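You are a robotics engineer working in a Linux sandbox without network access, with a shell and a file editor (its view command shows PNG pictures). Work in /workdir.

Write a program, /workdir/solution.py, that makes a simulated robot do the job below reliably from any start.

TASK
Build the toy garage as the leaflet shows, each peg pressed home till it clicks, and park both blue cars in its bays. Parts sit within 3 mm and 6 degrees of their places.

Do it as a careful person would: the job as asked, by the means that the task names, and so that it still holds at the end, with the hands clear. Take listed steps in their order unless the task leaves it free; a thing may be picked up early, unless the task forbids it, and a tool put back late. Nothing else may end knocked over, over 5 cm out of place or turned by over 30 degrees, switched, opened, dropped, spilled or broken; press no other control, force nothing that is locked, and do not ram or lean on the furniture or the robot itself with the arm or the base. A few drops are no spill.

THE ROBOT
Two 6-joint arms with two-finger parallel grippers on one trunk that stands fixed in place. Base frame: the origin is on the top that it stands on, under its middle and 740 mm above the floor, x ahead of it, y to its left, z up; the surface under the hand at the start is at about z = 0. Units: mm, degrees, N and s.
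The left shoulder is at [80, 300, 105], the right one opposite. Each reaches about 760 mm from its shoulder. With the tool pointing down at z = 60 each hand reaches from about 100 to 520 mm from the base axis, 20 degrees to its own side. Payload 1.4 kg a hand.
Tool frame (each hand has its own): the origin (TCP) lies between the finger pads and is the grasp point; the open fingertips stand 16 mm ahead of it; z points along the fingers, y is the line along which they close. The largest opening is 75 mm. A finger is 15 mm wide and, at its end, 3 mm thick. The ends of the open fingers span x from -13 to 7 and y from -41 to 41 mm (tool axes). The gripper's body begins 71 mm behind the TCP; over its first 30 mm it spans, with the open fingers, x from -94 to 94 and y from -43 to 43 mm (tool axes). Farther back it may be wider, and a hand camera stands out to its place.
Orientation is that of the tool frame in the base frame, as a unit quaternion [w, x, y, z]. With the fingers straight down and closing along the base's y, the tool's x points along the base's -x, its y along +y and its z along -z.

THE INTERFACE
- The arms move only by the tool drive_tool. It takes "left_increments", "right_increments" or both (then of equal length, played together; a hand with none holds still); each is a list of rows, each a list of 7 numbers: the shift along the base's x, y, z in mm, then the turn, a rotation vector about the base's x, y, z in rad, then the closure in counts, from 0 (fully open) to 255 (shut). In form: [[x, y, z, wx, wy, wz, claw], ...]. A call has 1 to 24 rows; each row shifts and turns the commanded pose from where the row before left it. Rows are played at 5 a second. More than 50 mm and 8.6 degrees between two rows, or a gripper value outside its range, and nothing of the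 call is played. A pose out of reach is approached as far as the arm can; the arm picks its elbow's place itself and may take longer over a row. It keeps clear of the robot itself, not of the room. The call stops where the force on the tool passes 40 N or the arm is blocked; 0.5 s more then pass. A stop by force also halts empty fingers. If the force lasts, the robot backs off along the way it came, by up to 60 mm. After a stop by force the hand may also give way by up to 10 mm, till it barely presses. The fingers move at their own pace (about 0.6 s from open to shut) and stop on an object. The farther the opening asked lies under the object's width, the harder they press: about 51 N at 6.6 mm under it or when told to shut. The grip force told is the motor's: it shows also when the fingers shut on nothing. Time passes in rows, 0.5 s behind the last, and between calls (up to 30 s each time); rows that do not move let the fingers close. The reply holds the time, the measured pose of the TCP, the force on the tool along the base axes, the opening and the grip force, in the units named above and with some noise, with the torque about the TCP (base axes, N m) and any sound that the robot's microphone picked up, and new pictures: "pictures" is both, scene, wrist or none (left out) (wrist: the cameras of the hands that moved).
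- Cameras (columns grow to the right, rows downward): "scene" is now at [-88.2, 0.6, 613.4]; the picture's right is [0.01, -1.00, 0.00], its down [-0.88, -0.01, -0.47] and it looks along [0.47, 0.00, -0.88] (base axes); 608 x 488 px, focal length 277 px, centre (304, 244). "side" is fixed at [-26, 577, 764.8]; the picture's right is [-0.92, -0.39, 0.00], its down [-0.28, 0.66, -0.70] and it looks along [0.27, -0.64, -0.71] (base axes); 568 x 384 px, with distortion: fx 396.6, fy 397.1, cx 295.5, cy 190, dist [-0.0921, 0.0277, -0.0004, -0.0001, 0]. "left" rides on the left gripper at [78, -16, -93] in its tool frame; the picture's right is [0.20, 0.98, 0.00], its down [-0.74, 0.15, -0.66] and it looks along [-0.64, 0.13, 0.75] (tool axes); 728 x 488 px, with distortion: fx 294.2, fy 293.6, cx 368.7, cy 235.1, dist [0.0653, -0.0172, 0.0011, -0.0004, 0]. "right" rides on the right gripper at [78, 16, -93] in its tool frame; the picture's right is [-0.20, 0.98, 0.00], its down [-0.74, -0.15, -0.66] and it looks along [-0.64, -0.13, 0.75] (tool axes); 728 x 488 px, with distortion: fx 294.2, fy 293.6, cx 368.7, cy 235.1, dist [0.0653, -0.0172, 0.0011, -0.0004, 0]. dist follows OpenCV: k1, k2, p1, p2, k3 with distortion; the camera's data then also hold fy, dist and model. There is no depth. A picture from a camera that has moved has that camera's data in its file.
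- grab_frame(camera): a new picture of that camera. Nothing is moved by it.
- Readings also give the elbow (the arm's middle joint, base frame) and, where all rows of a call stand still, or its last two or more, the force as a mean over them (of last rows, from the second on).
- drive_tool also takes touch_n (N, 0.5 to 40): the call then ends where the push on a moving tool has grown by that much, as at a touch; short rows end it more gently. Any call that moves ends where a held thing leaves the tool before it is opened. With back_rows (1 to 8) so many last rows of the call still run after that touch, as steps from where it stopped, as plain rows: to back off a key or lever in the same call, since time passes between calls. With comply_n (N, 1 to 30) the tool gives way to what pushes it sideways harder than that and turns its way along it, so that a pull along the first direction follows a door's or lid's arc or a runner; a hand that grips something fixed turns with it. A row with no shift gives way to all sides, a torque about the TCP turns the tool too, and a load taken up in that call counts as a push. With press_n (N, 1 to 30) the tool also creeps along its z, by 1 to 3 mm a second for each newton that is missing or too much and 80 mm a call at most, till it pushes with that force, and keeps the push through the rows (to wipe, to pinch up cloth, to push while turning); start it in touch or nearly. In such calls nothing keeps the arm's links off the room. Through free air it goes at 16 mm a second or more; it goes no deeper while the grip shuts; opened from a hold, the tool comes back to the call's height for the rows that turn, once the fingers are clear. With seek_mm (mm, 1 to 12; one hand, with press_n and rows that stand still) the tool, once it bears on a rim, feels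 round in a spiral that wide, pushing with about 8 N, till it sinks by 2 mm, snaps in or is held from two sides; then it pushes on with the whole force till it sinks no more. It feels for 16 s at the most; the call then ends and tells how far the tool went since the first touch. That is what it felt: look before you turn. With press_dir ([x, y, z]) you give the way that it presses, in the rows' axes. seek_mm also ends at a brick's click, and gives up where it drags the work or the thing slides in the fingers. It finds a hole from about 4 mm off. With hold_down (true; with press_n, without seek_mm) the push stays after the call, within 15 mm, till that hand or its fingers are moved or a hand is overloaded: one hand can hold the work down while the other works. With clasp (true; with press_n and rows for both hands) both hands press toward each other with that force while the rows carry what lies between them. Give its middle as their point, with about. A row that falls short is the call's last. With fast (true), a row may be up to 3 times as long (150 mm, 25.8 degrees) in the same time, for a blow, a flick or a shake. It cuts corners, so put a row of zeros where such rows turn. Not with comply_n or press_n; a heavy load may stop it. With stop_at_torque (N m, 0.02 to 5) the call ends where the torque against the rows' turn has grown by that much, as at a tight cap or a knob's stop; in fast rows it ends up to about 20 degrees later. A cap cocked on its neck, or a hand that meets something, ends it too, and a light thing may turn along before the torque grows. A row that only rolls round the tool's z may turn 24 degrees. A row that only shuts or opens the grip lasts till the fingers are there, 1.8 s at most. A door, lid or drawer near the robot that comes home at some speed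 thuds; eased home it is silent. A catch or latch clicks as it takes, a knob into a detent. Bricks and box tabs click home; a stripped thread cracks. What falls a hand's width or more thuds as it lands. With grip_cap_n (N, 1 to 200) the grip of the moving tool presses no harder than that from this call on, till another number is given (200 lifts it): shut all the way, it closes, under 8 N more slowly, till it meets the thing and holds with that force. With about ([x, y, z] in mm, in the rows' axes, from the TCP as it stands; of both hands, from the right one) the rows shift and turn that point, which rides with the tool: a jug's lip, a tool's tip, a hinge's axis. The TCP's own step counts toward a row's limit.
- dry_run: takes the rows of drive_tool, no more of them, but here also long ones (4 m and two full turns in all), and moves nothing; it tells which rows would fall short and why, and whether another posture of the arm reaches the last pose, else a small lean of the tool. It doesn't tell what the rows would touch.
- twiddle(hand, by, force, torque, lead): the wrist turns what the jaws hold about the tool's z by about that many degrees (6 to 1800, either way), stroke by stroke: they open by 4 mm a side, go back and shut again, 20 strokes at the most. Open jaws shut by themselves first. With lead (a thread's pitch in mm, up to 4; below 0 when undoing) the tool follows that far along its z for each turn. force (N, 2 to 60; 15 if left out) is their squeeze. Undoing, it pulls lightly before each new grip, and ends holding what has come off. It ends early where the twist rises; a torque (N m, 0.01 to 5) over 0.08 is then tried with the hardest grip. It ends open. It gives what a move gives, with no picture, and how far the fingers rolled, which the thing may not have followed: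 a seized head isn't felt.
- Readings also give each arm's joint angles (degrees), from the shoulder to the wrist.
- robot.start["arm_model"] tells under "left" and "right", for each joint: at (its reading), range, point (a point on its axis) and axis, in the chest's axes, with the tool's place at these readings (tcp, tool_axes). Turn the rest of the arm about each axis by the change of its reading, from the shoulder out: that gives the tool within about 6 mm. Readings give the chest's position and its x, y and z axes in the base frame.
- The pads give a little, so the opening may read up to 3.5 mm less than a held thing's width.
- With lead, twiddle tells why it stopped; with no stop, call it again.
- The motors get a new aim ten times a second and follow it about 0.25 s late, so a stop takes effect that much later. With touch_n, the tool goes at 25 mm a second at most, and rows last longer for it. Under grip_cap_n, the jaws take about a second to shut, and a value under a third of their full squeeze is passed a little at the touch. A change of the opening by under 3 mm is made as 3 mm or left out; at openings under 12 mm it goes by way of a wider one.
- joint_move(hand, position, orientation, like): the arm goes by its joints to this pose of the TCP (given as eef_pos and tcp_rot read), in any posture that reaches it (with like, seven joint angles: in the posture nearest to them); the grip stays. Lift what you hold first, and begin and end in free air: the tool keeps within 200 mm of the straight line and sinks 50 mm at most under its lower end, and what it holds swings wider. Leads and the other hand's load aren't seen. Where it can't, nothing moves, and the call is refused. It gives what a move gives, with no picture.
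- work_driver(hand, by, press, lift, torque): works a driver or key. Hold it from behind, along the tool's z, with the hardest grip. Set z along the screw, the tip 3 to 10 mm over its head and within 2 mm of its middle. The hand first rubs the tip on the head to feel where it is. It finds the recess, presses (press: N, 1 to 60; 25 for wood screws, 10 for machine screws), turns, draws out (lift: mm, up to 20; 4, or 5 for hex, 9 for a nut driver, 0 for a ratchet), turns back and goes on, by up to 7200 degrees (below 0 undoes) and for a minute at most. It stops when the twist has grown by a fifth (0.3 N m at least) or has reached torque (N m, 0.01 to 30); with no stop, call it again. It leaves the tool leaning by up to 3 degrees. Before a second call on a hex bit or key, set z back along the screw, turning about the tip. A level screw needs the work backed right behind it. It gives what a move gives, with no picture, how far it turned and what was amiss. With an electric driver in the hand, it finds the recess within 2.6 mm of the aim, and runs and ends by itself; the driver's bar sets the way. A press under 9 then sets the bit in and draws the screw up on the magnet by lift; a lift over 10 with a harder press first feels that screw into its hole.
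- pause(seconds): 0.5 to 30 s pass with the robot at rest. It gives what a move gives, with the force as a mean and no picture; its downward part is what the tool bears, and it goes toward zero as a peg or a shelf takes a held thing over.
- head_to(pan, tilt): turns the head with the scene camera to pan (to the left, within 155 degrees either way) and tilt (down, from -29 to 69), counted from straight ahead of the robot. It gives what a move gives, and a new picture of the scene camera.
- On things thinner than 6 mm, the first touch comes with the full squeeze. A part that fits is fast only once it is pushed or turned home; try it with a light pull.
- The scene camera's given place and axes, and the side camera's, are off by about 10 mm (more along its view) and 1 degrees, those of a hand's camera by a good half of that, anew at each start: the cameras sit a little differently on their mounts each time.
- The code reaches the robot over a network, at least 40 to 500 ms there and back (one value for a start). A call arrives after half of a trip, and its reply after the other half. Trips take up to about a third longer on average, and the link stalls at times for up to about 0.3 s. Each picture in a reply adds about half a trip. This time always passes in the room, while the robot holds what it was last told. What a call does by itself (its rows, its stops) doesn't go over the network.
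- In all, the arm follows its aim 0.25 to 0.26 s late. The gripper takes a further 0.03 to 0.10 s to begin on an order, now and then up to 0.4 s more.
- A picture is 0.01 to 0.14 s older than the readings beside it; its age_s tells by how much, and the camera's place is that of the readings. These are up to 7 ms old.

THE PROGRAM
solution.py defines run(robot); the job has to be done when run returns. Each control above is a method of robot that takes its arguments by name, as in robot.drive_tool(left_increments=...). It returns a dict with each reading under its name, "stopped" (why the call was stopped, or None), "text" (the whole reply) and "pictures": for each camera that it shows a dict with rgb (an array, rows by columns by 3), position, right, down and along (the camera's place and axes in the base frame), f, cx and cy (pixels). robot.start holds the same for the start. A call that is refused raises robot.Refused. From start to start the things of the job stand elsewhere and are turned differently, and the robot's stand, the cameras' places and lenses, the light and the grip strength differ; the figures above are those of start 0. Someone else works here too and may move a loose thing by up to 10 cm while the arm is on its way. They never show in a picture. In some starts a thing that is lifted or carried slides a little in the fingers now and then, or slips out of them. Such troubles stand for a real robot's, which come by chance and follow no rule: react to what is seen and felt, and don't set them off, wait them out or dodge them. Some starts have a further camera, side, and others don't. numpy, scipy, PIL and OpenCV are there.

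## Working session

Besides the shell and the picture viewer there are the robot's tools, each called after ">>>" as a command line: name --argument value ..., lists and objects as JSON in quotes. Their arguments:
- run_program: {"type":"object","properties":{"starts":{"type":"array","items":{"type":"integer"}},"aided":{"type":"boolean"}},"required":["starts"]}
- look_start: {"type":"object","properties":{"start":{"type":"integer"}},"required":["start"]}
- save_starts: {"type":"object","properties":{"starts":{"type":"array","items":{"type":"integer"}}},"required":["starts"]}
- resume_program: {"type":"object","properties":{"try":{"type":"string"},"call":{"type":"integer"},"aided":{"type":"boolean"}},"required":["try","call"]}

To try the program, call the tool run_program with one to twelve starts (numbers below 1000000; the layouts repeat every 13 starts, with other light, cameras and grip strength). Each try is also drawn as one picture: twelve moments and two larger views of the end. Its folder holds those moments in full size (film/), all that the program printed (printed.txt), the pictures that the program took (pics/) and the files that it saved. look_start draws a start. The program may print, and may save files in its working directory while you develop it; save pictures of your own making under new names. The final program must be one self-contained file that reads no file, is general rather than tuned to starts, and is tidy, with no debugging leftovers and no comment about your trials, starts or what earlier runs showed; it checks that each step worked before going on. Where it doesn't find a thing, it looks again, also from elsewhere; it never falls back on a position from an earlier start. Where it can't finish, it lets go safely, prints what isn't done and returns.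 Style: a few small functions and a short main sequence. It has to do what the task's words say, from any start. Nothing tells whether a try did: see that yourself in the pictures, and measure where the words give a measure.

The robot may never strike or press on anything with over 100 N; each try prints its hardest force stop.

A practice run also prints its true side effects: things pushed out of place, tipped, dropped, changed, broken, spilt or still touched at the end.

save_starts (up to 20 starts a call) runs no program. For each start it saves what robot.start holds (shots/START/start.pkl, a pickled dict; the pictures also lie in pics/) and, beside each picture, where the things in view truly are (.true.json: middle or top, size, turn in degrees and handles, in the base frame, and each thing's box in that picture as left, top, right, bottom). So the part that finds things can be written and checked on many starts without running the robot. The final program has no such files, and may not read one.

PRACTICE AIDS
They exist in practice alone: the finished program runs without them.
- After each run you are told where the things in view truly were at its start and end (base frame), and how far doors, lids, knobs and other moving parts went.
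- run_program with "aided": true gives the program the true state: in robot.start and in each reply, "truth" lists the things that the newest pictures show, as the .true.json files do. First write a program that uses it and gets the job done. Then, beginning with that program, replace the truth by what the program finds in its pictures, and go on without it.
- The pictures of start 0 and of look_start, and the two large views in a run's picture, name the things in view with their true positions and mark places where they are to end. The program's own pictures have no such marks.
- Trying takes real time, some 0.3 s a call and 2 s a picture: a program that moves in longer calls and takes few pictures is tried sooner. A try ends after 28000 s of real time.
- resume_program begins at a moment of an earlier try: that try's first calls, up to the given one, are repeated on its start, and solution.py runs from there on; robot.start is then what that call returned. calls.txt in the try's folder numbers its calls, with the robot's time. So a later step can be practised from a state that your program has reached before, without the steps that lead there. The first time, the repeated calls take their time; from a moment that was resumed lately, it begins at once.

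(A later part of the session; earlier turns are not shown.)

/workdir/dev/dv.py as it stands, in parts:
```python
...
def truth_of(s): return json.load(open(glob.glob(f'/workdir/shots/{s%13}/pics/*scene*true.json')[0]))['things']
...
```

```bash
cd /workdir/src; cat e_find.py f_room.py
```

```text
# ---------------------------------------------------------------- finding parts

def overlap(view, shape, poses, count, margin):
    """For poses in the camera's axes: how well the outline borders on its colours, and how much of it is in view."""
    rot, place = poses[:, :3, :3], poses[:, None, :3, 3]
    middle = apply(poses, shape.centre)
    sight = -(middle[:, None] @ rot)[:, 0]
    k = shape.outlines[(sight @ SIGHTS.T).argmax(1), :count]
    across = np.cross(shape.along[k], unit(sight)[:, None])
    across /= np.copysign(np.maximum(norm(across), 0.2), (across * shape.outward[k]).sum(-1))[..., None]
    points, across = (v @ np.swapaxes(rot, 1, 2) for v in (shape.points[k], across))
    margin = np.maximum(margin, 1.6 * middle[:, Z:] / view.focal[0])
    inner = view.index(points + place - across * np.minimum(margin, shape.depth[k])[..., None])
    outer = view.index(points + place + across * margin[..., None])
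    fit = view.colours[(shape.colour[k], *inner)] / 255 * (1 - view.colours[(shape.colour[k], *outer)] / 400)
    weight = (view.free[inner] > middle[:, Z:]) * (200 / np.maximum(norm(middle), 200)[:, None]) ** 2 / count
    return np.array([(fit * weight).sum(1), weight.sum(1)])


def match(views, shape, poses, count, margin):
    """How well the shape fits the views in each of these poses (0 to 1)."""
    sums, keys = np.zeros((2, len(poses))), apply(poses, shape.key)
    for view in views:
        k = np.flatnonzero(view.covers(keys) if count < 50 else np.ones(len(poses)))
        for some in np.array_split(k, len(k) * count // 60000 + 1) if len(k) else ():
            sums[:, some] += overlap(view, shape, inv(view.pose) @ poses[some], count, margin)
    return sums[0] / (sums[1] + 0.02)


def facing(views, part, most=4):
    """The views that show the part best."""
    points = apply(part.pose, part.shape.points[:40])
    merits = [view.shows(points).mean() / norm(view.pose[:3, 3] - part.centre) ** 2 for view in views]
    return [views[k] for k in np.argsort(merits)[::-1][:most] if merits[k] > 0.1 * max(merits)]


def climb(score, spread, margins, count=120):
    """The twist of about that spread with the best score(twists as poses, margin), by ever narrower sampling."""
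    rng, mean, scatter = np.random.default_rng(0), np.zeros(6), np.diag(np.square(spread))
    for margin in margins:
        tries = rng.multivariate_normal(mean, scatter, count)
        tries[0] = mean
        best = tries[np.argsort(-score(twist(tries), margin))[:count // 8]]
        mean, scatter = best.mean(0), 0.25 * scatter + 0.75 * np.cov(best.T)
    return mean


def align(view, parts, spread):
    """Corrects a view's pose roughly, by the parts that it shows. Returns how well they fit then."""
    pivot = shift(*np.mean([part.centre for part in parts], 0))

    def score(moves, margin):
        fit, seen = sum(overlap(view, p.shape, inv(pivot @ moves @ inv(pivot) @ view.pose) @ p.pose, 160 // len(parts),
                                margin) * p.shape.radius for p in parts)
        return fit / (seen + 3)

    move = twist(climb(score, spread, np.geomspace(max(spread[X], 2), 1.5, 14), 320))
    fit = score(move[None], 1.5)[0]
    slack = inv(view.arm.frames(view.q)[-1]) @ pivot @ move @ inv(pivot) @ view.tool
    view.slack = np.r_[slack[:3, 3], rotvec(slack)]
    view.place()
    return fit


def candidates(views, shape, low, high, floor, taken=(), most=6):
    """The likeliest poses of a part that rests at that height, between two corners (x, y), with their scores."""
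    step = max(2.5, shape.radius / 14)
    cells = np.mgrid[low[X]:high[X]:step, low[Y]:high[Y]:step, floor:floor + 1].reshape(3, -1).T
    poses = []
    for rest in shape.rests:
        keys, tinted, seen = cells + apply(rest, shape.key), 0, 0.1
        for view in views:
            shown = view.covers(keys)
            tinted, seen = tinted + view.colours[shape.tint][view.index(apply(inv(view.pose), keys))] / 255 * shown, seen + shown
        k = np.flatnonzero(tinted / seen > 0.5)
        for part in taken:
            k = k[part.shape.solids.distance(apply(inv(part.pose), keys[k])) > 2]
        k = k[np.argsort(-(tinted / (seen + 1))[k])[:2500]]
        upright = abs(rest[Z, Z]) > 0.999
        yaws = np.arange(0, 360 / (len(shape.turns) if upright else 1), np.clip(350 / shape.radius, 4, 12))
        poses.append((shift(*cells[k].T)[:, None] @ turn(Z, yaws) @ rest).reshape(-1, 4, 4))
    poses, found = np.concatenate(poses), []
    for count, kept in ((10, 3000), (40, 500)):
        poses = poses[np.argsort(-match(views, shape, poses, count, step))[:kept]] if len(poses) else poses
    while len(poses) and len(found) < most:
        pivot = shift(*apply(poses[0], shape.centre))
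        pose, near = inv(pivot) @ poses[0], facing(views, Part(shape, poses[0]))
        move = climb(lambda moves, margin: match(near, shape, pivot @ moves @ pose, 80, margin),
                     [step, step, step * 0.7, 0, 0, 5], np.geomspace(step, 1.2, 7), 56)
        pose = pivot @ twist(move) @ pose
        found.append((match(near, shape, pose[None], 160, 1.2)[0], pose))
        poses = poses[distance_between(shape, poses[0], poses) > 3 * step + 2]
    return sorted(found, key=lambda pair: -pair[0])


def right_way_round(views, part):
    """Turns a plate that looks nearly alike both ways so that its pegs and paint lie where the views show them."""
    def agreement(pose):
        total, spots = 0, apply(pose, part.shape.middles)
        for view in views:
            shades = view.colours[(slice(None), *view.index(apply(inv(view.pose), spots)))] / 255
            shades[GREY] = 1 - shades[part.shape.tint]
            total += ((shades[part.shape.tints, range(len(spots))] - 0.5) * view.shows(spots) * part.shape.stakes).sum()
        return total

    part.rest = max(part.rest, part.rest @ turn(Z, 180), key=agreement)


def distance_between(shape, pose, others):
    """How far a corner of the part moves at most from the pose to the others, as far as one can tell."""
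    return np.min([norm(apply(others, shape.box) - apply(pose @ same, shape.box)).max(-1) for same in shape.turns], 0)


# ---------------------------------------------------------------- room to move

def finger_balls():
    """Balls (x, y, z, radius) that fill one finger of the shut hand."""
    balls = []
    for z, back, thickness, count in ((14, -4.5, 2.6, 3), (9, -9.5, 3.7, 4), (3, -15, 4.9, 5), (-4, -21, 6.2, 5),
                                      (-12, -29, 7.7, 5), (-22, -38, 11, 5), (-34, -48, 15, 4), (-48, -58, 21, 4)):
        for share in np.linspace(0, 1, count):
            r = thickness / 2 * (1 - 0.4 * share)
            balls.append((6.6 - r + share * (back + 2 * r - 6.6), r + max(0, -0.06 * z), z, r))
    return np.array(balls)


FINGER_BALLS = finger_balls()
PALM_BALLS = np.array([*[(x, y, -76, 17) for x in (-80, -55, -30, -7) for y in (-36, -12, 12, 36)],
                       *[(-44, 0, z, 32) for z in range(-205, -100, 25)], (-80, 0, -105, 24),
                       (79, 15, -93, 21), (79, -15, -93, 21), (5, 0, -118, 14), (30, 0, -110, 16), (55, 0, -102, 18)])
LINK_BALLS = {3: [(66, 0, 62, 44), (74, 0, 0, 36), (0, 0, 0, 42)],
              2: [(0, 0, 0, 55), *[(x, 0, 60, 38) for x in (50, 100, 150, 200)]],
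              1: [(0, 0, z, 42) for z in (70, 120, 170, 220)]}
PARKED = np.array([0, -35, 100, 55, 0, 0])


def hand_balls(gap):
    finger = FINGER_BALLS + np.multiply.outer(gap, [0, 0.5, 0, 0])[..., None, :]
    palm = np.broadcast_to(PALM_BALLS, np.shape(gap) + PALM_BALLS.shape)
    return np.concatenate([finger, finger * [1, -1, 1, 1], palm], -2)


def body_balls(arm, q, hand):
    """Middles and radii of the balls that fill the hand and the arm in these postures."""
    frames = arm.frames(q)
    groups = [(frames[-1], hand)] + [(frames[k], np.array(balls)) for k, balls in LINK_BALLS.items()]
    return (np.concatenate([apply(frame, balls[..., :3]) for frame, balls in groups], -2),
            np.concatenate([balls[..., 3].reshape(-1, balls.shape[-2])[0] for _, balls in groups]))


def apart(middles, radii, other_middles, other_radii):
    """How far each ball is from the nearest of the others."""
    a, b = middles.astype(np.float32), other_middles.astype(np.float32)
    squares = (a * a).sum(-1)[..., None] - 2 * a @ b.T + (b * b).sum(-1)
    return (np.sqrt(np.maximum(squares, 0)) - other_radii.astype(np.float32)).min(-1) - radii


class Bench:
    """The two arms, the parts and what stands around them."""

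    def __init__(self, robot):
        self.robot, self.parts = robot, []
        self.arms = [Arm(robot, 'left', 1), Arm(robot, 'right', -1)]

    def other(self, arm):
        return self.arms[arm is self.arms[0]]

    def fence(self, middle, back):
        """Keeps the arms off the head's stand, the leaflet behind the kit, the walls and the things beside the trays."""
        self.room = Solids([lathe([(60, -50), (60, 70)]), block(170, 64, -50, 700, -53),
                            prism([(back, 0), (back + 165, 255), (900, 255), (900, -50), (back, -50)], 520, middle),
                            block(200, 3000, -50, 900, back + 340), block(3000, 200, -50, 900, 0, middle - 770),
                            block(900, 1000, -50, 85, 630, middle + 935)])
        for arm in self.arms:
            choices = PARKED + np.outer([50, 35, 20, 0], [arm.side, 0, 0, 0, 0, 0])
            middles, radii = body_balls(arm, choices, hand_balls(75))
            arm.parked = choices[np.minimum((self.room.distance(middles) - radii).min(1), 50).argmax()]

    def clearance(self, arm, q, hand, floor=4, ignore=None, other=None):
        """How far the arm with these hand balls stays from everything, in each posture; 50 at most."""
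        middles, radii = body_balls(arm, q, hand)
        rim = np.full(len(radii), 10.0)
        rim[:70] = np.tile(np.interp(FINGER_BALLS[:, Z], [-34, -4, 9], [10, 0, -3]), 2)
        rim[len(hand_balls(0)):hand.shape[-2]], rim[-4:] = 0, -60
        room = np.minimum(middles[..., Z] - radii - rim - np.asarray(floor)[..., None], 50)
        room = np.minimum(room, self.room.distance(middles) - radii)
        column = apply(arm.foot, [(0, 0, 40), (0, 0, 110)])
        room[..., :-4] = np.minimum(room, apart(middles, radii, column, np.array([55, 55])))[..., :-4]
        mate = self.other(arm)
        beside, sizes = body_balls(mate, mate.parked if other is None else other, hand_balls(mate.gap))
        near = np.minimum.reduce([norm(middles - beside[k]) for k in (0, 86, -8, -3)]) < radii + 190
        room[near] = np.minimum(room[near], apart(middles[near], 0, beside, sizes) - np.broadcast_to(radii, near.shape)[near])
        for part in self.parts:
            if part is not ignore and part.holder is not arm:
                near = ((middles - part.centre) ** 2).sum(-1) < (part.shape.radius + radii + 35) ** 2
                distance = part.shape.solids.distance(apply(inv(part.pose), middles[near]))
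                room[near] = np.minimum(room[near], distance - np.broadcast_to(radii, near.shape)[near])
        return room.min(-1)

    def laden(self, arm):
        """The hand's balls as it is now, with what it holds."""
        loads = [apply(part.grip, np.r_[part.shape.points[:70], part.shape.box]) for part in self.parts if part.holder is arm]
        return np.concatenate([hand_balls(arm.gap)] + [np.c_[load, np.ones(len(load))] for load in loads])

    def route(self, arm, goal, floor=4):
        """Two postures by way of which the arm gets to the goal with room to spare."""
        rng, hand, ends = np.random.default_rng(0), self.laden(arm), np.array([arm.lagging, goal])
        other = self.other(arm).lagging
        first, last = self.clearance(arm, ends, hand, floor, other=other)
        shares = np.r_[np.arange(0, 1, 1 / 7), np.arange(1, 2, 1 / 20), np.linspace(2, 3, 8)]
        blend = np.maximum(1 - abs(shares[:, None] - np.arange(4)), 0)
        vias = ends - np.mgrid[0:37:12, 0:37:12].reshape(2, -1).T[..., None] * [0, 1, 0, 0, 0, 0]
        for spread in (1, 1, 0.7, 0.7, 0.5, 0.5, 0.3, 0.3, 0):
            vias = np.clip(vias, np.minimum(JOINT_LOW, ends), np.maximum(JOINT_HIGH, ends))
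            ways = blend @ np.insert(vias, [0, 2], ends, axis=1)
            gone = np.cumsum(norm(np.diff(arm.frames(ways)[-1][..., :3, 3], axis=1, prepend=np.tile(
                arm.tool[:3, 3], (len(ways), 1, 1)))), axis=1)
            left = gone[:, -1:] - gone
            height = np.maximum(floor, np.minimum(75, 0.4 * np.minimum(gone, left) - 15))
            wanted = np.minimum(30, np.minimum(first + 0.25 * gone, last + 0.25 * left)) - 3
            lack = np.maximum(wanted - self.clearance(arm, ways, hand, height, other=other), 0)
            best = (gone[:, -1] + abs(np.diff(ways, axis=1)).sum((1, 2)) + 40 * lack.max(1) + 5 * lack.sum(1)).argmin()
            if lack[best].max() < 3 or not spread:
                break
            vias = vias[best] + np.r_[np.zeros((1, 2, 6)), rng.normal(size=(24, 2, 6)) * spread * [12, 12, 15, 20, 20, 30]
                                      * (rng.random((24, 2, 6)) < 0.5)]
        if self.clearance(arm, ways[best], hand, floor, other=other).min() < min(first, last, 12) - 3:
            raise Trouble(f'no free way for the {arm.name} arm')
        return vias[best]

    def travel(self, arm, goal, floor=4):
        if abs(goal - arm.lagging).max() > 2.5:
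            stop = arm.follow([*self.route(arm, goal, floor), goal], 32)
            if stop:
                raise Trouble(f'the {arm.name} arm was stopped: {stop}')

    def park(self, arm):
        self.travel(arm, arm.parked)

    def view(self, arm, picture):
        balls = [np.column_stack(body_balls(a, a.lagging, hand_balls(a.gap)))[-7 if a is arm else 0:] for a in self.arms]
        columns = [(60, 300 * side, z, 45) for side in BOTH for z in (20, 70, 120)] + [(0, 0, 20, 58), (-10, 0, 90, 40)]
        return View(picture, arm, np.concatenate([*balls, columns]))

    def look(self, arm):
        return self.view(arm, self.robot.grab_frame(camera=arm.name)['pictures'][arm.name])

    def outlooks(self, arm, target, floor):
        """Postures from which the hand's camera sees the target, with a cost for each."""
        rng = np.random.default_rng(1)
        azimuth, slant, roll, distance = rng.uniform([0, 0, 0, 190], [360, 48, 360, 360], (1500, 4)).T
        cameras = shift(*target) @ turn(Z, azimuth) @ turn(Y, 180 + slant) @ turn(Z, roll) @ shift(0, 0, -distance)
        q = arm.solve(cameras @ turn(X, -20) @ inv(arm.camera))
        k = np.flatnonzero(slack_of(q) > 6)
        k = k[self.clearance(arm, q[k], self.laden(arm), floor) > 35] if len(k) else k
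        return q[k], (distance[k] / 220) ** 2 + (slant[k] / 45) ** 2
```

```bash
cd /workdir/src; cat g_plan.py h_survey.py; cat ../build.py 2>/dev/null || cat build.py; cat ../solution.py
```

```text
# ---------------------------------------------------------------- choosing grasps

PLAY = 13  # by how much the fingers are wider than the part on their way in and out
BACK_OFF = shift(0, 0, -np.array([0, 20, 40, 60]))
HAND_OVER_COST = 5


class Grasps:
    """The ways to hold one kind of part: the tool's pose in the part's frame, the width and a cost."""

    def __init__(self, shape):
        found = []
        for point, closing, width, cost in shape.grips:
            across = unit(np.cross(closing, (0, 0, -1) if abs(closing[Z]) < 0.5 else (0, 1, 0)))
            frame = shift(*point)
            frame[:3, :3] = np.c_[across, closing, np.cross(across, closing)]
            around = (frame @ turn(Y, np.arange(0, 360, 15))[:, None] @ turn(Z, [0, 180])).reshape(-1, 4, 4)
            for depth, extra in shape.depths:
                poses = around @ shift(0, 0, -depth)
                shut, wide = hand_balls(width + 1), hand_balls(min(width + PLAY, 75))
                fits = (shape.solids.distance(apply(poses, shut[:, :3])) - shut[:, 3]).min(1) > -0.2
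                room = (shape.solids.distance(apply(poses[:, None] @ BACK_OFF, wide[:, :3])) - wide[:, 3]).min((1, 2))
                found += [(poses[k], width, cost + extra + max(4 - room[k], 0) / 3) for k in np.flatnonzero(fits & (room > 0.8))]
        self.poses, self.widths, self.costs = map(np.array, zip(*found))
        self.gaps, self.known_pairs = np.minimum(self.widths + PLAY, 75), None

    def meeting(self, pose, gap, among=slice(None)):
        """The cost of a hand-over between a hand at that pose and one with each of the grasps."""
        own, others = hand_balls(gap), inv(pose) @ self.poses[among]
        k = np.flatnonzero(others[:, Z, Z] < 0.5)
        balls = hand_balls(self.gaps[among][k])
        room = np.zeros(len(others))
        room[k] = apart(apply(others[k], balls[..., :3]), balls[..., 3], own[:, :3], own[:, 3]).min(1, initial=50)
        return np.where(room > 2.5, HAND_OVER_COST + (np.maximum(9 - room, 0) / 4) ** 2, np.inf)

    def pairs(self):
        if self.known_pairs is None:
            self.known_pairs = np.full((len(self.poses),) * 2, np.inf)
            for k, (pose, gap) in enumerate(zip(self.poses, self.gaps)):
                self.known_pairs[k, k:] = self.known_pairs[k:, k] = self.meeting(pose, gap, slice(k, None))
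        return self.known_pairs


def cramped(q):
    """The cost of being near the joints' limits somewhere on each way."""
    slack = slack_of(q).min(-1)
    return np.where(slack > 1, (np.maximum(12 - slack, 0) / 7) ** 2, np.inf)


def stop_costs(bench, arm, part, tools, gaps, floor):
    """The cost of coming to each of the tool poses with open fingers and of lifting from there."""
    q = arm.solve(np.concatenate([tools[:, None] @ BACK_OFF, raised(tools, 35)[:, None]], 1))
    costs = cramped(q) + (1 + tools[:, Z, Z]) * 2
    k = np.flatnonzero(np.isfinite(costs))
    if len(k):
        room = bench.clearance(arm, q[k], hand_balls(gaps[k])[:, None], floor, part).min(1)
        costs[k] += np.where(room > 1.5, (np.maximum(8 - room, 0) / 4) ** 2, np.inf)
    return costs, q[:, 0]


def seat_costs(bench, arm, part, seat, grasps, gaps):
    """The cost of pressing the part home with each grasp, for each of its turns that look alike."""
    poses = seat @ part.shape.turns[:, None]
    tools = (poses @ grasps).reshape(-1, 4, 4)
    costs, q = stop_costs(bench, arm, part, tools, np.tile(gaps, len(poses)), 4)
    if part.shape.socket is not None:
        socket = apply(seat, part.shape.socket)
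        lead = strain(arm.frames(q), socket, 25)
        costs += cramped((q + lead)[:, None] * 0.95) + np.nan_to_num((norm(lead) / 14) ** 2)
        costs += (norm(apply(tools, (0, 0, 6))[:, :2] - socket[:2]) / 12) ** 2
    return costs.reshape(len(poses), -1)


def costs_to_go(bench, part, seat, hand_overs):
    """For each arm and grasp, the least cost of getting the part into the seat with up to so many hand-overs."""
    grasps = GRASPS[part.shape]
    costs = np.array([seat_costs(bench, arm, part, seat, grasps.poses, grasps.gaps).min(0) + 1.5 * grasps.costs
                      for arm in bench.arms])
    for _ in range(hand_overs):
        costs = np.minimum(costs, (grasps.pairs() + costs[::-1, None]).min(2) + grasps.costs)
    return costs


def choose_pick(bench, parts, seat):
    """The best of the parts to take for the seat, the arm for it and the grasp's number."""
    grasps = GRASPS[parts[0].shape]
    picks = np.array([[stop_costs(bench, arm, part, part.pose @ grasps.poses, grasps.gaps, part.lowest)[0]
                       for arm in bench.arms] for part in parts])
    for hand_overs in (0, 3):
        costs = picks + costs_to_go(bench, parts[0], seat, hand_overs)
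        if costs.min() < HAND_OVER_COST + 2 or hand_overs and np.isfinite(costs.min()):
            part, arm, number = np.unravel_index(costs.argmin(), costs.shape)
            return parts[part], bench.arms[arm], number
    raise Trouble(f'no way to take a {parts[0].shape.name} to its place')


def choose_hand_over(bench, part, costs):
    """Of the other hand's grasps with these costs: the best that both arms can meet at, with the giver's posture."""
    giver, taker, grasps = part.holder, bench.other(part.holder), GRASPS[part.shape]
    rng = np.random.default_rng(2)
    places = shift(*rng.uniform([190, -130, 130], [400, 130, 290], (4000, 3)).T)
    places[:, :3, :3] = Rotation.random(len(places), rng).as_matrix()
    places = places @ shift(*-part.shape.centre)
    giving = giver.solve((places @ inv(part.grip))[:, None] @ BACK_OFF[[0, 3]])
    effort = cramped(giving) + np.nan_to_num(abs(giving[:, 0] - giver.lagging).sum(1)) / 300 + places[:, Z, 3] / 150
    places, giving, effort = (values[np.isfinite(effort)] for values in (places, giving, effort))
    best = (np.inf, None, None)
    for number in np.argsort(costs)[:12]:
        if costs[number] + effort.min(initial=np.inf) < best[0]:
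            taking = taker.solve((places @ grasps.poses[number])[:, None] @ BACK_OFF[[0, 3]])
            total = costs[number] + effort + cramped(taking)
            for k in np.argsort(total)[:15]:
                if total[k] < best[0] and all(
                        bench.clearance(arm, q[k], hand, 60, part).min() > 20 for arm, q, hand in
                        ((giver, giving, bench.laden(giver)), (taker, taking, hand_balls(grasps.gaps[number])))):
                    middles, radii = body_balls(giver, giving[k, 0], hand_balls(giver.gap))
                    others, sizes = body_balls(taker, taking[k, 0], hand_balls(grasps.gaps[number]))
                    if min(apart(middles[-12:], radii[-12:], others, sizes).min(),
                           apart(others[-12:], sizes[-12:], middles, radii).min()) > 25:
                        best = (total[k], number, giving[k, 0])
    return best


GRASPS = {shape: Grasps(shape) for shape in (PUMP, PILLAR, DECK, RAMP, SIGN, LAMP, CAR, RAIL)}


# ---------------------------------------------------------------- looking round

def find_base(bench):
    """Finds the base roughly with the head's camera, turning the head if need be."""
    reply = bench.robot.start
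    for pan in (0, 35, -35, None):
        view = View(reply['pictures']['scene'])
        found = candidates([view], BASE, (60, -480), (560, 480), 0)
        if found and found[0][0] > 0.6:
            base = Part(BASE, found[0][1])
            right_way_round([view], base)
            base.rest = raised(base.rest, -base.rest[Z, 3])
            return base
        if pan is not None:
            reply = bench.robot.head_to(pan=pan, tilt=62)
    raise Trouble('the base is not to be seen')


def look_at(bench, arm, targets, earlier=(), floor=90):
    """Takes a picture of each target that the arm can look at, each from a posture unlike the earlier ones."""
    views = []
    for target in targets:
        postures, costs = bench.outlooks(arm, target, floor)
        if len(postures):
            known = np.array([arm.parked] + [view.q for view in [*earlier, *views] if view.arm is arm])
            change = postures[:, None] - known
            novelty = np.hypot(norm(change / [90, 60, 60, 60, 35, 130]), change[..., 1:4].sum(-1) / 25).min(1)
            effort = abs(postures - arm.lagging).sum(1) / 600
            bench.travel(arm, postures[(costs + effort - 2 * np.minimum(novelty, 1.3)).argmin()], floor)
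            views.append(bench.look(arm))
    return views


def tour(bench, base):
    """Pictures of the base and of the table to both sides of it."""
    views, middle = [], base.centre[Y]
    for arm in bench.arms:
        bench.travel(arm, arm.parked, 90)
    for arm in bench.arms:
        on_base = apply(base.pose, [(-70, 0, 14), (0, 40, 14), (70, 0, 14), (0, -40, 14)])
        beside = [(x, middle + y * arm.side, 20) for x, y in ((250, 220), (250, 370), (410, 350), (420, 230))]
        across = [(x, middle - 250 * arm.side, 20) for x in (410, 260) if arm.side * middle > 100]
        views += look_at(bench, arm, [*across[::-1], *on_base, *beside])
        bench.travel(arm, arm.parked, 90)
    return views


KIT = {DECK: 1, RAMP: 1, PILLAR: 4, CAR: 2, SIGN: 1, RAIL: 2, PUMP: 2, LAMP: 2}
LOOSE = np.array([5, 5, 2.5, 1.5, 1.5, 5])
FLAT = np.array([15, 15, 0.01, 0.01, 0.01, 2])


def spot(bench, views, shape, low, high, count, floors=(2,), least=0.55):
    """Looks for up to so many more parts of one kind in the views, and adds them to the bench."""
    found, options = [], []
    for floor in floors:
        options += candidates(views, shape, low, high, floor, bench.parts, 3 * count + 3)
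    for score, pose in sorted(options, key=lambda pair: -pair[0]):
        part = Part(shape, pose)
        if len(found) < count and score > 0.3 and not any(clash(part, other) for other in bench.parts):
            if shape is DECK:
                right_way_round(facing(views, part), part)
            share, samples = adjust(facing(views, part), {part: LOOSE}, bench.parts)[part]
            part.quality = (score, share, samples)
            if share > least and samples > 25:
                found.append(part)
                bench.parts.append(part)
    return found


def clash(part, other):
    """Whether the two would be in each other."""
    inner = part.shape.points - part.shape.outward * part.shape.depth[:, None]
    return (other.shape.solids.distance(apply(inv(other.pose) @ part.pose, inner)) < 0.5).mean() > 0.1


def calibrate(bench, views, base):
    """Finds the arms' errors, first from the base alone, then also from the deck and the pillars."""
    for arm in bench.arms:
        find_camera(arm, [view for view in views if view.arm is arm])
    whole = [view for view in views if view.shows(apply(base.pose, BASE.points)).mean() > 0.55
             and norm(view.pose[:3, 3] - base.centre) < 420]
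    whole = [view for view in whole if align(view, [base], [15, 15, 15, 2, 2, 3]) > 0.55]
    if any(sum(view.arm is arm for view in whole) < 2 for arm in bench.arms):
        raise Trouble("the hands' cameras do not show the base")
    adjust(whole, {base: FLAT}, (), (8, 5, 3, 2), bench.arms)
    for view in views:
        view.place()
    low, high = base.centre[:2] - 480, base.centre[:2] + 480
    for shape, floor in ((DECK, 14), (PILLAR, 2)):
        spot(bench, views, shape, low, high, KIT[shape], [floor], 0.3)
    adjust(views, {part: FLAT if part is base else LOOSE for part in bench.parts}, bench.parts, (6, 4, 3, 2), bench.arms)
    return whole


import glob,sys
src=''.join(open(f).read() for f in sorted(glob.glob('/workdir/src/?_*.py')))
open('/workdir/dev/core.py','w').write(src)
if len(sys.argv)>1: open('/workdir/solution.py','w').write(src.rstrip()+'\n')
import sys; sys.path.insert(0,'/workdir/dev')
from dv import *
import traceback
def run(robot):
    sys.stdout=open('out.txt','w'); robot=Spy(robot); t=time.process_time()
    try:
        bench=Bench(robot); base=find_base(bench); bench.parts.append(base); bench.fence(base.centre[Y],440)
        print([a.parked for a in bench.arms])
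        views=tour(bench,base)
        for v in views: print(v.arm.name,v.q,v.pose[:3,3])
    except Exception: print(traceback.format_exc())
    print('cpu',time.process_time()-t,robot.n)
    pickle.dump(robot.log,open('log.pkl','wb')); sys.stdout.flush()
```

```bash
cd /workdir/dev; cat dv.py sim.py u5.py
```

```text
import os; os.environ['OMP_NUM_THREADS']='1'; os.environ['OPENBLAS_NUM_THREADS']='1'
import pickle, time, json, sys
from core import *
import core
cv2.setNumThreads(1)
np.set_printoptions(precision=2, suppress=True, linewidth=190)
def save(f,im): cv2.imwrite(f if '/' in f else '/workdir/tmp/'+f,np.ascontiguousarray(im[:,:,::-1]))
def grid(ims,c):
    H=max(i.shape[0] for i in ims);W=max(i.shape[1] for i in ims)
    ims=[cv2.copyMakeBorder(i,0,H-i.shape[0]+2,0,W-i.shape[1]+2,0) for i in ims]
    while len(ims)%c: ims.append(ims[0]*0)
    return np.vstack([np.hstack(ims[k:k+c]) for k in range(0,len(ims),c)])
def draw(v,parts,k=1,mask=True):
    im=v.rgb.copy()
    if mask: im[(v.free<2000)]=im[(v.free<2000)]//2+np.array([40,0,40],np.uint8)
    im=cv2.resize(im,None,fx=k,fy=k,interpolation=cv2.INTER_CUBIC)
    for p in parts:
        pts,al,col,out=visible_edges(v,p,parts)
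        for u,o in zip(v.pixel(pts),out): cv2.circle(im,tuple(np.round((u+.5)*k-.5).astype(int)),int(k>1.5),(0,255,255) if o else (255,0,255),-1)
    return im
class Fake:
    def __init__(s,r): s.start=r
KINDS={'garage base':BASE,'parking deck':DECK,'mini coupe':CAR,'fuel pump':PUMP,'pillar':PILLAR,'garage ramp':RAMP,'lamp post':LAMP,'parking sign':SIGN,'railing':RAIL}
def truth_part(t,sg=1):
    S=KINDS[t['name']]; return Part(S,shift(*t['centre'])@turn(Z,t['yaw'])@turn(X,sg*t['tilt'])@shift(*-S.centre))
def six(M): return np.r_[M[:3,3],rotvec(M)]
class Spy:
    """Wraps the robot; logs each call."""
    def __init__(s,robot,keep=True):
        s.r=robot; s.start=robot.start; s.Refused=robot.Refused; s.log=[('start',{},robot.start)]; s.keep=keep; s.n=0; s.truth=robot.start.get('truth'); s.last=robot.start
    def __getattr__(s,name):
        f=getattr(s.r,name)
        def g(**k):
            r=f(**k); s.n+=1; s.last=r
            if r.get('truth'): s.truth=r['truth']
            s.log.append((name,k,r if s.keep else {a:b for a,b in r.items() if a!='pictures'})); return r
        return g
class Replay:
    def __init__(s,log): s.log=log; s.k=0; s.start=log[0][2]
    def __getattr__(s,name):
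        def g(**k):
            s.k+=1; assert s.log[s.k][0]==name,(s.k,name,s.log[s.k][0]); return s.log[s.k][2]
        return g
import glob
def truth_of(s): return json.load(open(glob.glob(f'/workdir/shots/{s%13}/pics/*scene*true.json')[0]))['things']
def rebuild(log):
    bench=Bench(Fake(log[0][2])); views=[]
    for name,k,r in log[1:]:
        if name=='drive_tool':
            for a in bench.arms:
                if a.name+'_increments' in k: a.take(r)
        if name=='grab_frame':
            a=bench.arms[k['camera']=='right']; views.append(bench.view(a,r['pictures'][a.name]))
    return bench,views
def compare(parts,T,show=True):
    "rigidly aligned (planar) errors against truth"
    pr=[]
    for p in parts:
        c=[t for t in T if KINDS[t['name']] is p.shape]; t=min(c,key=lambda t:norm(p.centre-t['centre'])); pr.append((p,t))
    A=np.array([p.centre for p,t in pr]); B=np.array([t['centre'] for p,t in pr]); ok=norm(A-B)<35
    a,b=A[ok,:2]-A[ok,:2].mean(0),B[ok,:2]-B[ok,:2].mean(0); ang=np.degrees(np.arctan2((a[:,0]*b[:,1]-a[:,1]*b[:,0]).sum(),(a*b).sum()))
    M=shift(*B[ok,:2].mean(0))@turn(Z,ang)@shift(*-A[ok,:2].mean(0))
    out=[]
    for p,t in pr:
        e=apply(M,p.centre)-t['centre']; d=min(distance_between(p.shape,M@p.pose,truth_part(t,sg).pose[None])[0] for sg in (1,-1))
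        out.append((p,e,d))
        if show: print('  ',p.shape.name,np.round(e,1),round(d,1),np.round(getattr(p,'quality',0),2))
    return out,M
# kinematic stand-in for the robot: no pictures, perfect tracking
from dv import *
class Kin:
    class Refused(Exception): pass
    def __init__(s,st):
        s.start=st; s.r=dict(st); s.q={}; s.n=0; s.rows=0
        for h,sg in (('left',1),('right',-1)): s.q[h]=Arm(Fake(st),h,sg).q
    def drive_tool(s,**k):
        s.n+=1
        for h,sg in (('left',1),('right',-1)):
            rows=k.get(h+'_increments')
            if rows is None: continue
            f=shift(60,300*sg,0); T=chain(f,s.q[h])[-1]; s.rows+=len(rows)
            for r in rows:
                assert norm(np.array(r[:3]))<=50 and np.degrees(norm(np.array(r[3:6])))<=8.6,r
                T=T.copy(); T[:3,3]+=r[:3]; T[:3,:3]=Rotation.from_rotvec(r[3:6]).as_matrix()@T[:3,:3]
            q=s.q[h]=unchain(f,T); a=-sg
            s.r=dict(s.r); s.r[h+'_joint angles']=[a*q[0],q[1],0,q[2],q[3],90-a*q[4],a*q[5]]
            s.r[h+'_eef_pos']=T[:3,3]; s.r[h+'_tcp_rot']=np.roll(Rotation.from_matrix(T[:3,:3]).as_quat(),1); s.r[h+'_gripper_width']=75*(1-rows[-1][6]/255); s.r['stopped']=None
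        return s.r
    def grab_frame(s,camera): return s.start
if __name__=='__main__':
  for st in range(13):
    robot=Kin(pickle.load(open(f'../shots/{st}/start.pkl','rb'))); t=time.time()
    bench=Bench(robot); base=find_base(bench); bench.parts.append(base); bench.fence(base.centre[Y],440)
    views=tour(bench,base); print(st,[a.parked[0] for a in bench.arms],[sum(v.arm is a for v in views) for a in bench.arms],robot.n,robot.rows,time.time()-t)
    if st in (0,6): 
        for v in views: print(v.arm.name,v.q,v.pose[:3,3])
from dv import *
for s in map(int,sys.argv[1:]):
    log=pickle.load(open(f'../runs/010_start{s}/log.pkl','rb')); bench,views=rebuild(log); t=time.time()
    base=find_base(bench); bench.parts.append(base)
    whole=calibrate(bench,views,base); t1=time.time()-t
    print(s,'whole',[sum(v.arm is a for v in whole) for a in bench.arms],'slack',np.array([v.slack for v in views]).std(0),np.abs([v.slack for v in views]).max(0))
    mid=base.centre[1]
    for shape,n in KIT.items():
        n-=sum(p.shape is shape for p in bench.parts)
        if n: spot(bench,views,shape,(-60,mid-520),(520,mid+450),n)
    adjust(views,{p:FLAT if p is base else LOOSE for p in bench.parts},bench.parts,(3,2),bench.arms)
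    out,M=compare(bench.parts,truth_of(s),len(sys.argv)<4)
    print('  time',round(t1,1),round(time.time()-t,1),'n',len(bench.parts),'bad',[(p.shape.name,round(d),np.round(p.quality,2)) for p,e,d in out if d>5],'rms',np.sqrt(np.mean([e**2 for p,e,d in out if d<10],0)),'missing',[S.name for S,n in KIT.items() if sum(p.shape is S for p in bench.parts)<n])
    save(f'm{s}.png',grid([draw(v,bench.parts)[:330] for v in views],4))
```

View /workdir/start0/pics/000_scene.png

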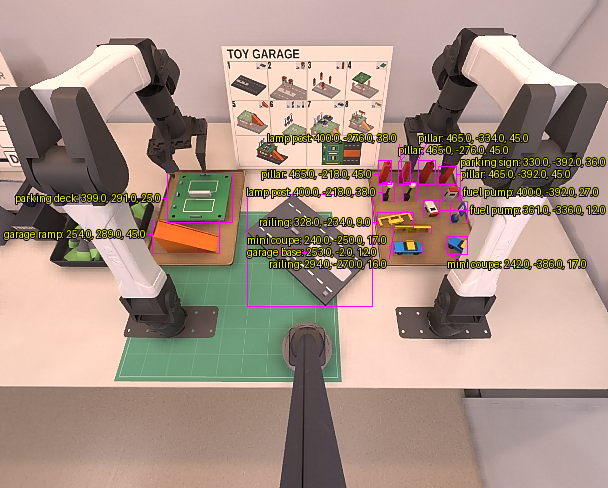

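```bash
cd /workdir/dev; sed -i 's/np.round(p.quality,2)) for p,e,d in out if d>5/np.round(getattr(p,"quality",0),2)) for p,e,d in out if d>5/' u5.py; (python u5.py 9 > ../tmp/o9.txt &) ; python u5.py 11 12 x 2>&1 | head -8; cat ../tmp/o9.txt
```

```text
11 whole [3, 5] slack [0.43 0.67 0.55 0.16 0.08 0.15] [0.8  1.84 1.22 0.39 0.18 0.34]
  time 3.4 9.7 n 14 bad [('deck', 6, array([   0.58,    0.73, 1015.  ])), ('pillar', 17, array([  0.76,   0.63, 300.  ])), ('ramp', 129, array([  0.33,   0.56, 716.  ]))] rms [1.93 1.74 0.65] missing ['railing', 'lamp']
12 whole [3, 4] slack [0.62 0.76 0.84 0.13 0.18 0.15] [1.85 1.68 2.03 0.36 0.44 0.26]
  time 3.6 10.2 n 15 bad [] rms [1.28 2.39 0.69] missing ['pump']
Traceback (most recent call last):
  File "/workdir/dev/u5.py", line 2, in <module>
    for s in map(int,sys.argv[1:]):
             ~~~^^^^^^^^^^^^^^^^^^
9 whole [5, 5] slack [0.99 0.87 0.61 0.13 0.17 0.37] [2.73 2.1  1.56 0.25 0.37 0.84]
   base [-1.1  5.2  0. ] 6.1 0
   deck [0.1 5.4 0.2] 6.3 [   0.69    0.79 1227.  ]
   pillar [ 1.2  1.6 -3.4] 4.4 [  0.71   0.78 235.  ]
   pillar [ 1.6 -1.2  0.6] 2.9 [  0.68   0.74 363.  ]
   pillar [ 1.1 -0.1  0.7] 1.6 [  0.65   0.82 274.  ]
   pillar [ 3.6 -5.5 -4.5] 9.0 [  0.61   0.71 349.  ]
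   ramp [-0.3  6.1  0. ] 6.5 [  0.7    0.99 452.  ]
   car [-1.1 -1.7 -0.5] 2.5 [  0.51   0.82 479.  ]
   car [-2.5 -0.3 -4.6] 5.9 [  0.41   0.68 679.  ]
   sign [ 0.  -1.4  0.4] 1.6 [  0.59   0.91 509.  ]
   railing [-3.2 -3.6 -0.4] 5.7 [  0.72   0.86 393.  ]
   railing [-0.7 -2.1 -0.8] 2.6 [  0.68   0.79 809.  ]
   pump [ 0.7 -0.8  0.4] 1.8 [  0.62   0.98 481.  ]
   pump [ 0.6 -2.   0.4] 2.3 [  0.58   0.78 493.  ]
   lamp [ 0.1  0.5 -0. ] 1.2 [  0.6   0.9 360. ]
  time 3.3 9.7 n 15 bad [('base', 6, np.int64(0)), ('deck', 6, array([   0.69,    0.79, 1227.  ])), ('pillar', 9, array([  0.61,   0.71, 349.  ])), ('ramp', 6, array([  0.7 ,   0.99, 452.  ])), ('car', 6, array([  0.41,   0.68, 679.  ])), ('railing', 6, array([  0.72,   0.86, 393.  ]))] rms [1.61 3.22 1.92] missing ['lamp']
```

```bash
cd /workdir/dev; python - <<'E'
import cv2
im=cv2.imread('../tmp/m9.png'); print(im.shape)
cv2.imwrite('../tmp/m9s.png',cv2.resize(im,None,fx=0.68,fy=0.68,interpolation=cv2.INTER_AREA))
E
python - <<'E'
import sys; sys.path.insert(0,'/workdir/dev')
from dv import *
for s in range(13):
    T=truth_of(s); print(s, ' '.join(f"{t['name'].split()[-1][:4]}({t['centre'][0]:.0f},{t['centre'][1]:.0f}{',L' if t['tilt']>20 else ''}{',%d'%t['yaw'] if 'base' in t['name'] else ''})" for t in T))
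E
```

```text
(1328, 2920, 3)
0 base(253,-2,46) deck(399,291) coup(240,-250) coup(242,-386) pump(361,-336,L) pump(400,-392) pill(465,-218) pill(465,-276) pill(465,-334) pill(465,-392) ramp(254,289) post(400,-218) post(400,-276) sign(330,-392) rail(328,-234,L) rail(294,-270)
1 base(321,208,-162) deck(386,450) coup(240,-50) coup(142,-171) pump(389,-128,L) pump(380,33,L) pill(465,-18) pill(465,-76) pill(465,-134) pill(465,-192) ramp(255,489) post(400,-18) post(400,-76) sign(330,-192) rail(325,-41,L) rail(251,-164,L)
2 base(393,190,-98) deck(400,490) coup(240,-50) coup(263,-195) pump(385,-121,L) pump(412,-214,L) pill(465,-18) pill(465,-76) pill(465,-134) pill(465,-192) ramp(252,516,L) post(400,-18) post(400,-76) sign(330,-192) rail(202,40,L) rail(220,-126,L)
3 base(322,212,-16) deck(378,489) coup(221,-19) coup(240,-155) pump(391,-142,L) pump(400,-192) pill(465,-18) pill(465,-76) pill(465,-134) pill(465,-192) ramp(233,489) post(400,-18) post(400,-76) sign(330,-192) rail(330,-12,L) rail(295,-129,L)
4 base(302,201,-90) deck(379,479) coup(240,-50) coup(287,-126) pump(363,-5,L) pump(369,-116,L) pill(465,-18) pill(465,-76) pill(465,-134) pill(465,-192) ramp(234,479) post(400,-18) post(400,-76) sign(330,-192) rail(335,-96,L) rail(66,-144,L)
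5 base(311,198,-176) deck(384,490) coup(240,-50) coup(246,-187) pump(277,41,L) pump(315,-155,L) pill(465,-18) pill(465,-76) pill(465,-134) pill(465,-192) ramp(228,510) post(400,-18) post(400,-76) sign(330,-192) rail(342,-70) rail(294,-70)
6 base(297,262,-95) deck(354,547) coup(190,0) coup(0,-114) pump(266,52,L) pump(350,-142) pill(415,32) pill(415,-26) pill(415,-84) pill(415,-142) ramp(198,586,L) post(350,32) post(350,-26) sign(280,-142) rail(367,101,L) rail(202,-107,L)
7 base(241,129,-177) deck(383,416) coup(240,-100) coup(174,-176) pump(380,-167,L) pump(372,-245,L) pill(465,-68) pill(465,-126) pill(465,-184) pill(465,-242) ramp(239,396) post(400,-68) post(400,-126) sign(330,-242) rail(348,-209,L) rail(294,-120)
8 base(297,231,161) deck(400,490) coup(240,-50) coup(240,-155) pump(334,-131,L) pump(424,52,L) pill(465,-18) pill(465,-76) pill(465,-134) pill(465,-192) ramp(260,473,L) post(400,-18) post(400,-76) sign(330,-192) rail(199,54,L) rail(142,-156,L)
9 base(220,-85,-166) deck(372,169) coup(234,-312) coup(240,-455) pump(400,-434) pump(383,-481,L) pill(465,-318) pill(465,-376) pill(465,-434) pill(465,-492) ramp(227,176) post(400,-318) post(400,-376) sign(330,-492) rail(320,-429,L) rail(126,-441,L)
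10 base(333,193,86) deck(380,491) coup(233,-36) coup(68,-142) pump(376,-143,L) pump(414,-168,L) pill(465,-18) pill(465,-76) pill(465,-134) pill(465,-192) ramp(255,489) post(400,-18) post(400,-76) sign(330,-192) rail(346,-15,L) rail(278,-121,L)
11 base(265,-189,82) deck(400,90) coup(240,-450) coup(46,-577) pump(260,-362,L) pump(362,-535,L) pill(465,-418) pill(465,-476) pill(465,-534) pill(465,-592) ramp(243,96,L) post(400,-418) post(400,-476) sign(330,-592) rail(360,-440,L) rail(127,-459,L)
12 base(308,-191,-149) deck(400,90) coup(240,-450) coup(70,-558) pump(414,-522,L) pump(351,-556,L) pill(465,-418) pill(465,-476) pill(465,-534) pill(465,-592) ramp(255,89) post(400,-418) post(400,-476) sign(330,-592) rail(342,-470) rail(227,-518,L)
```

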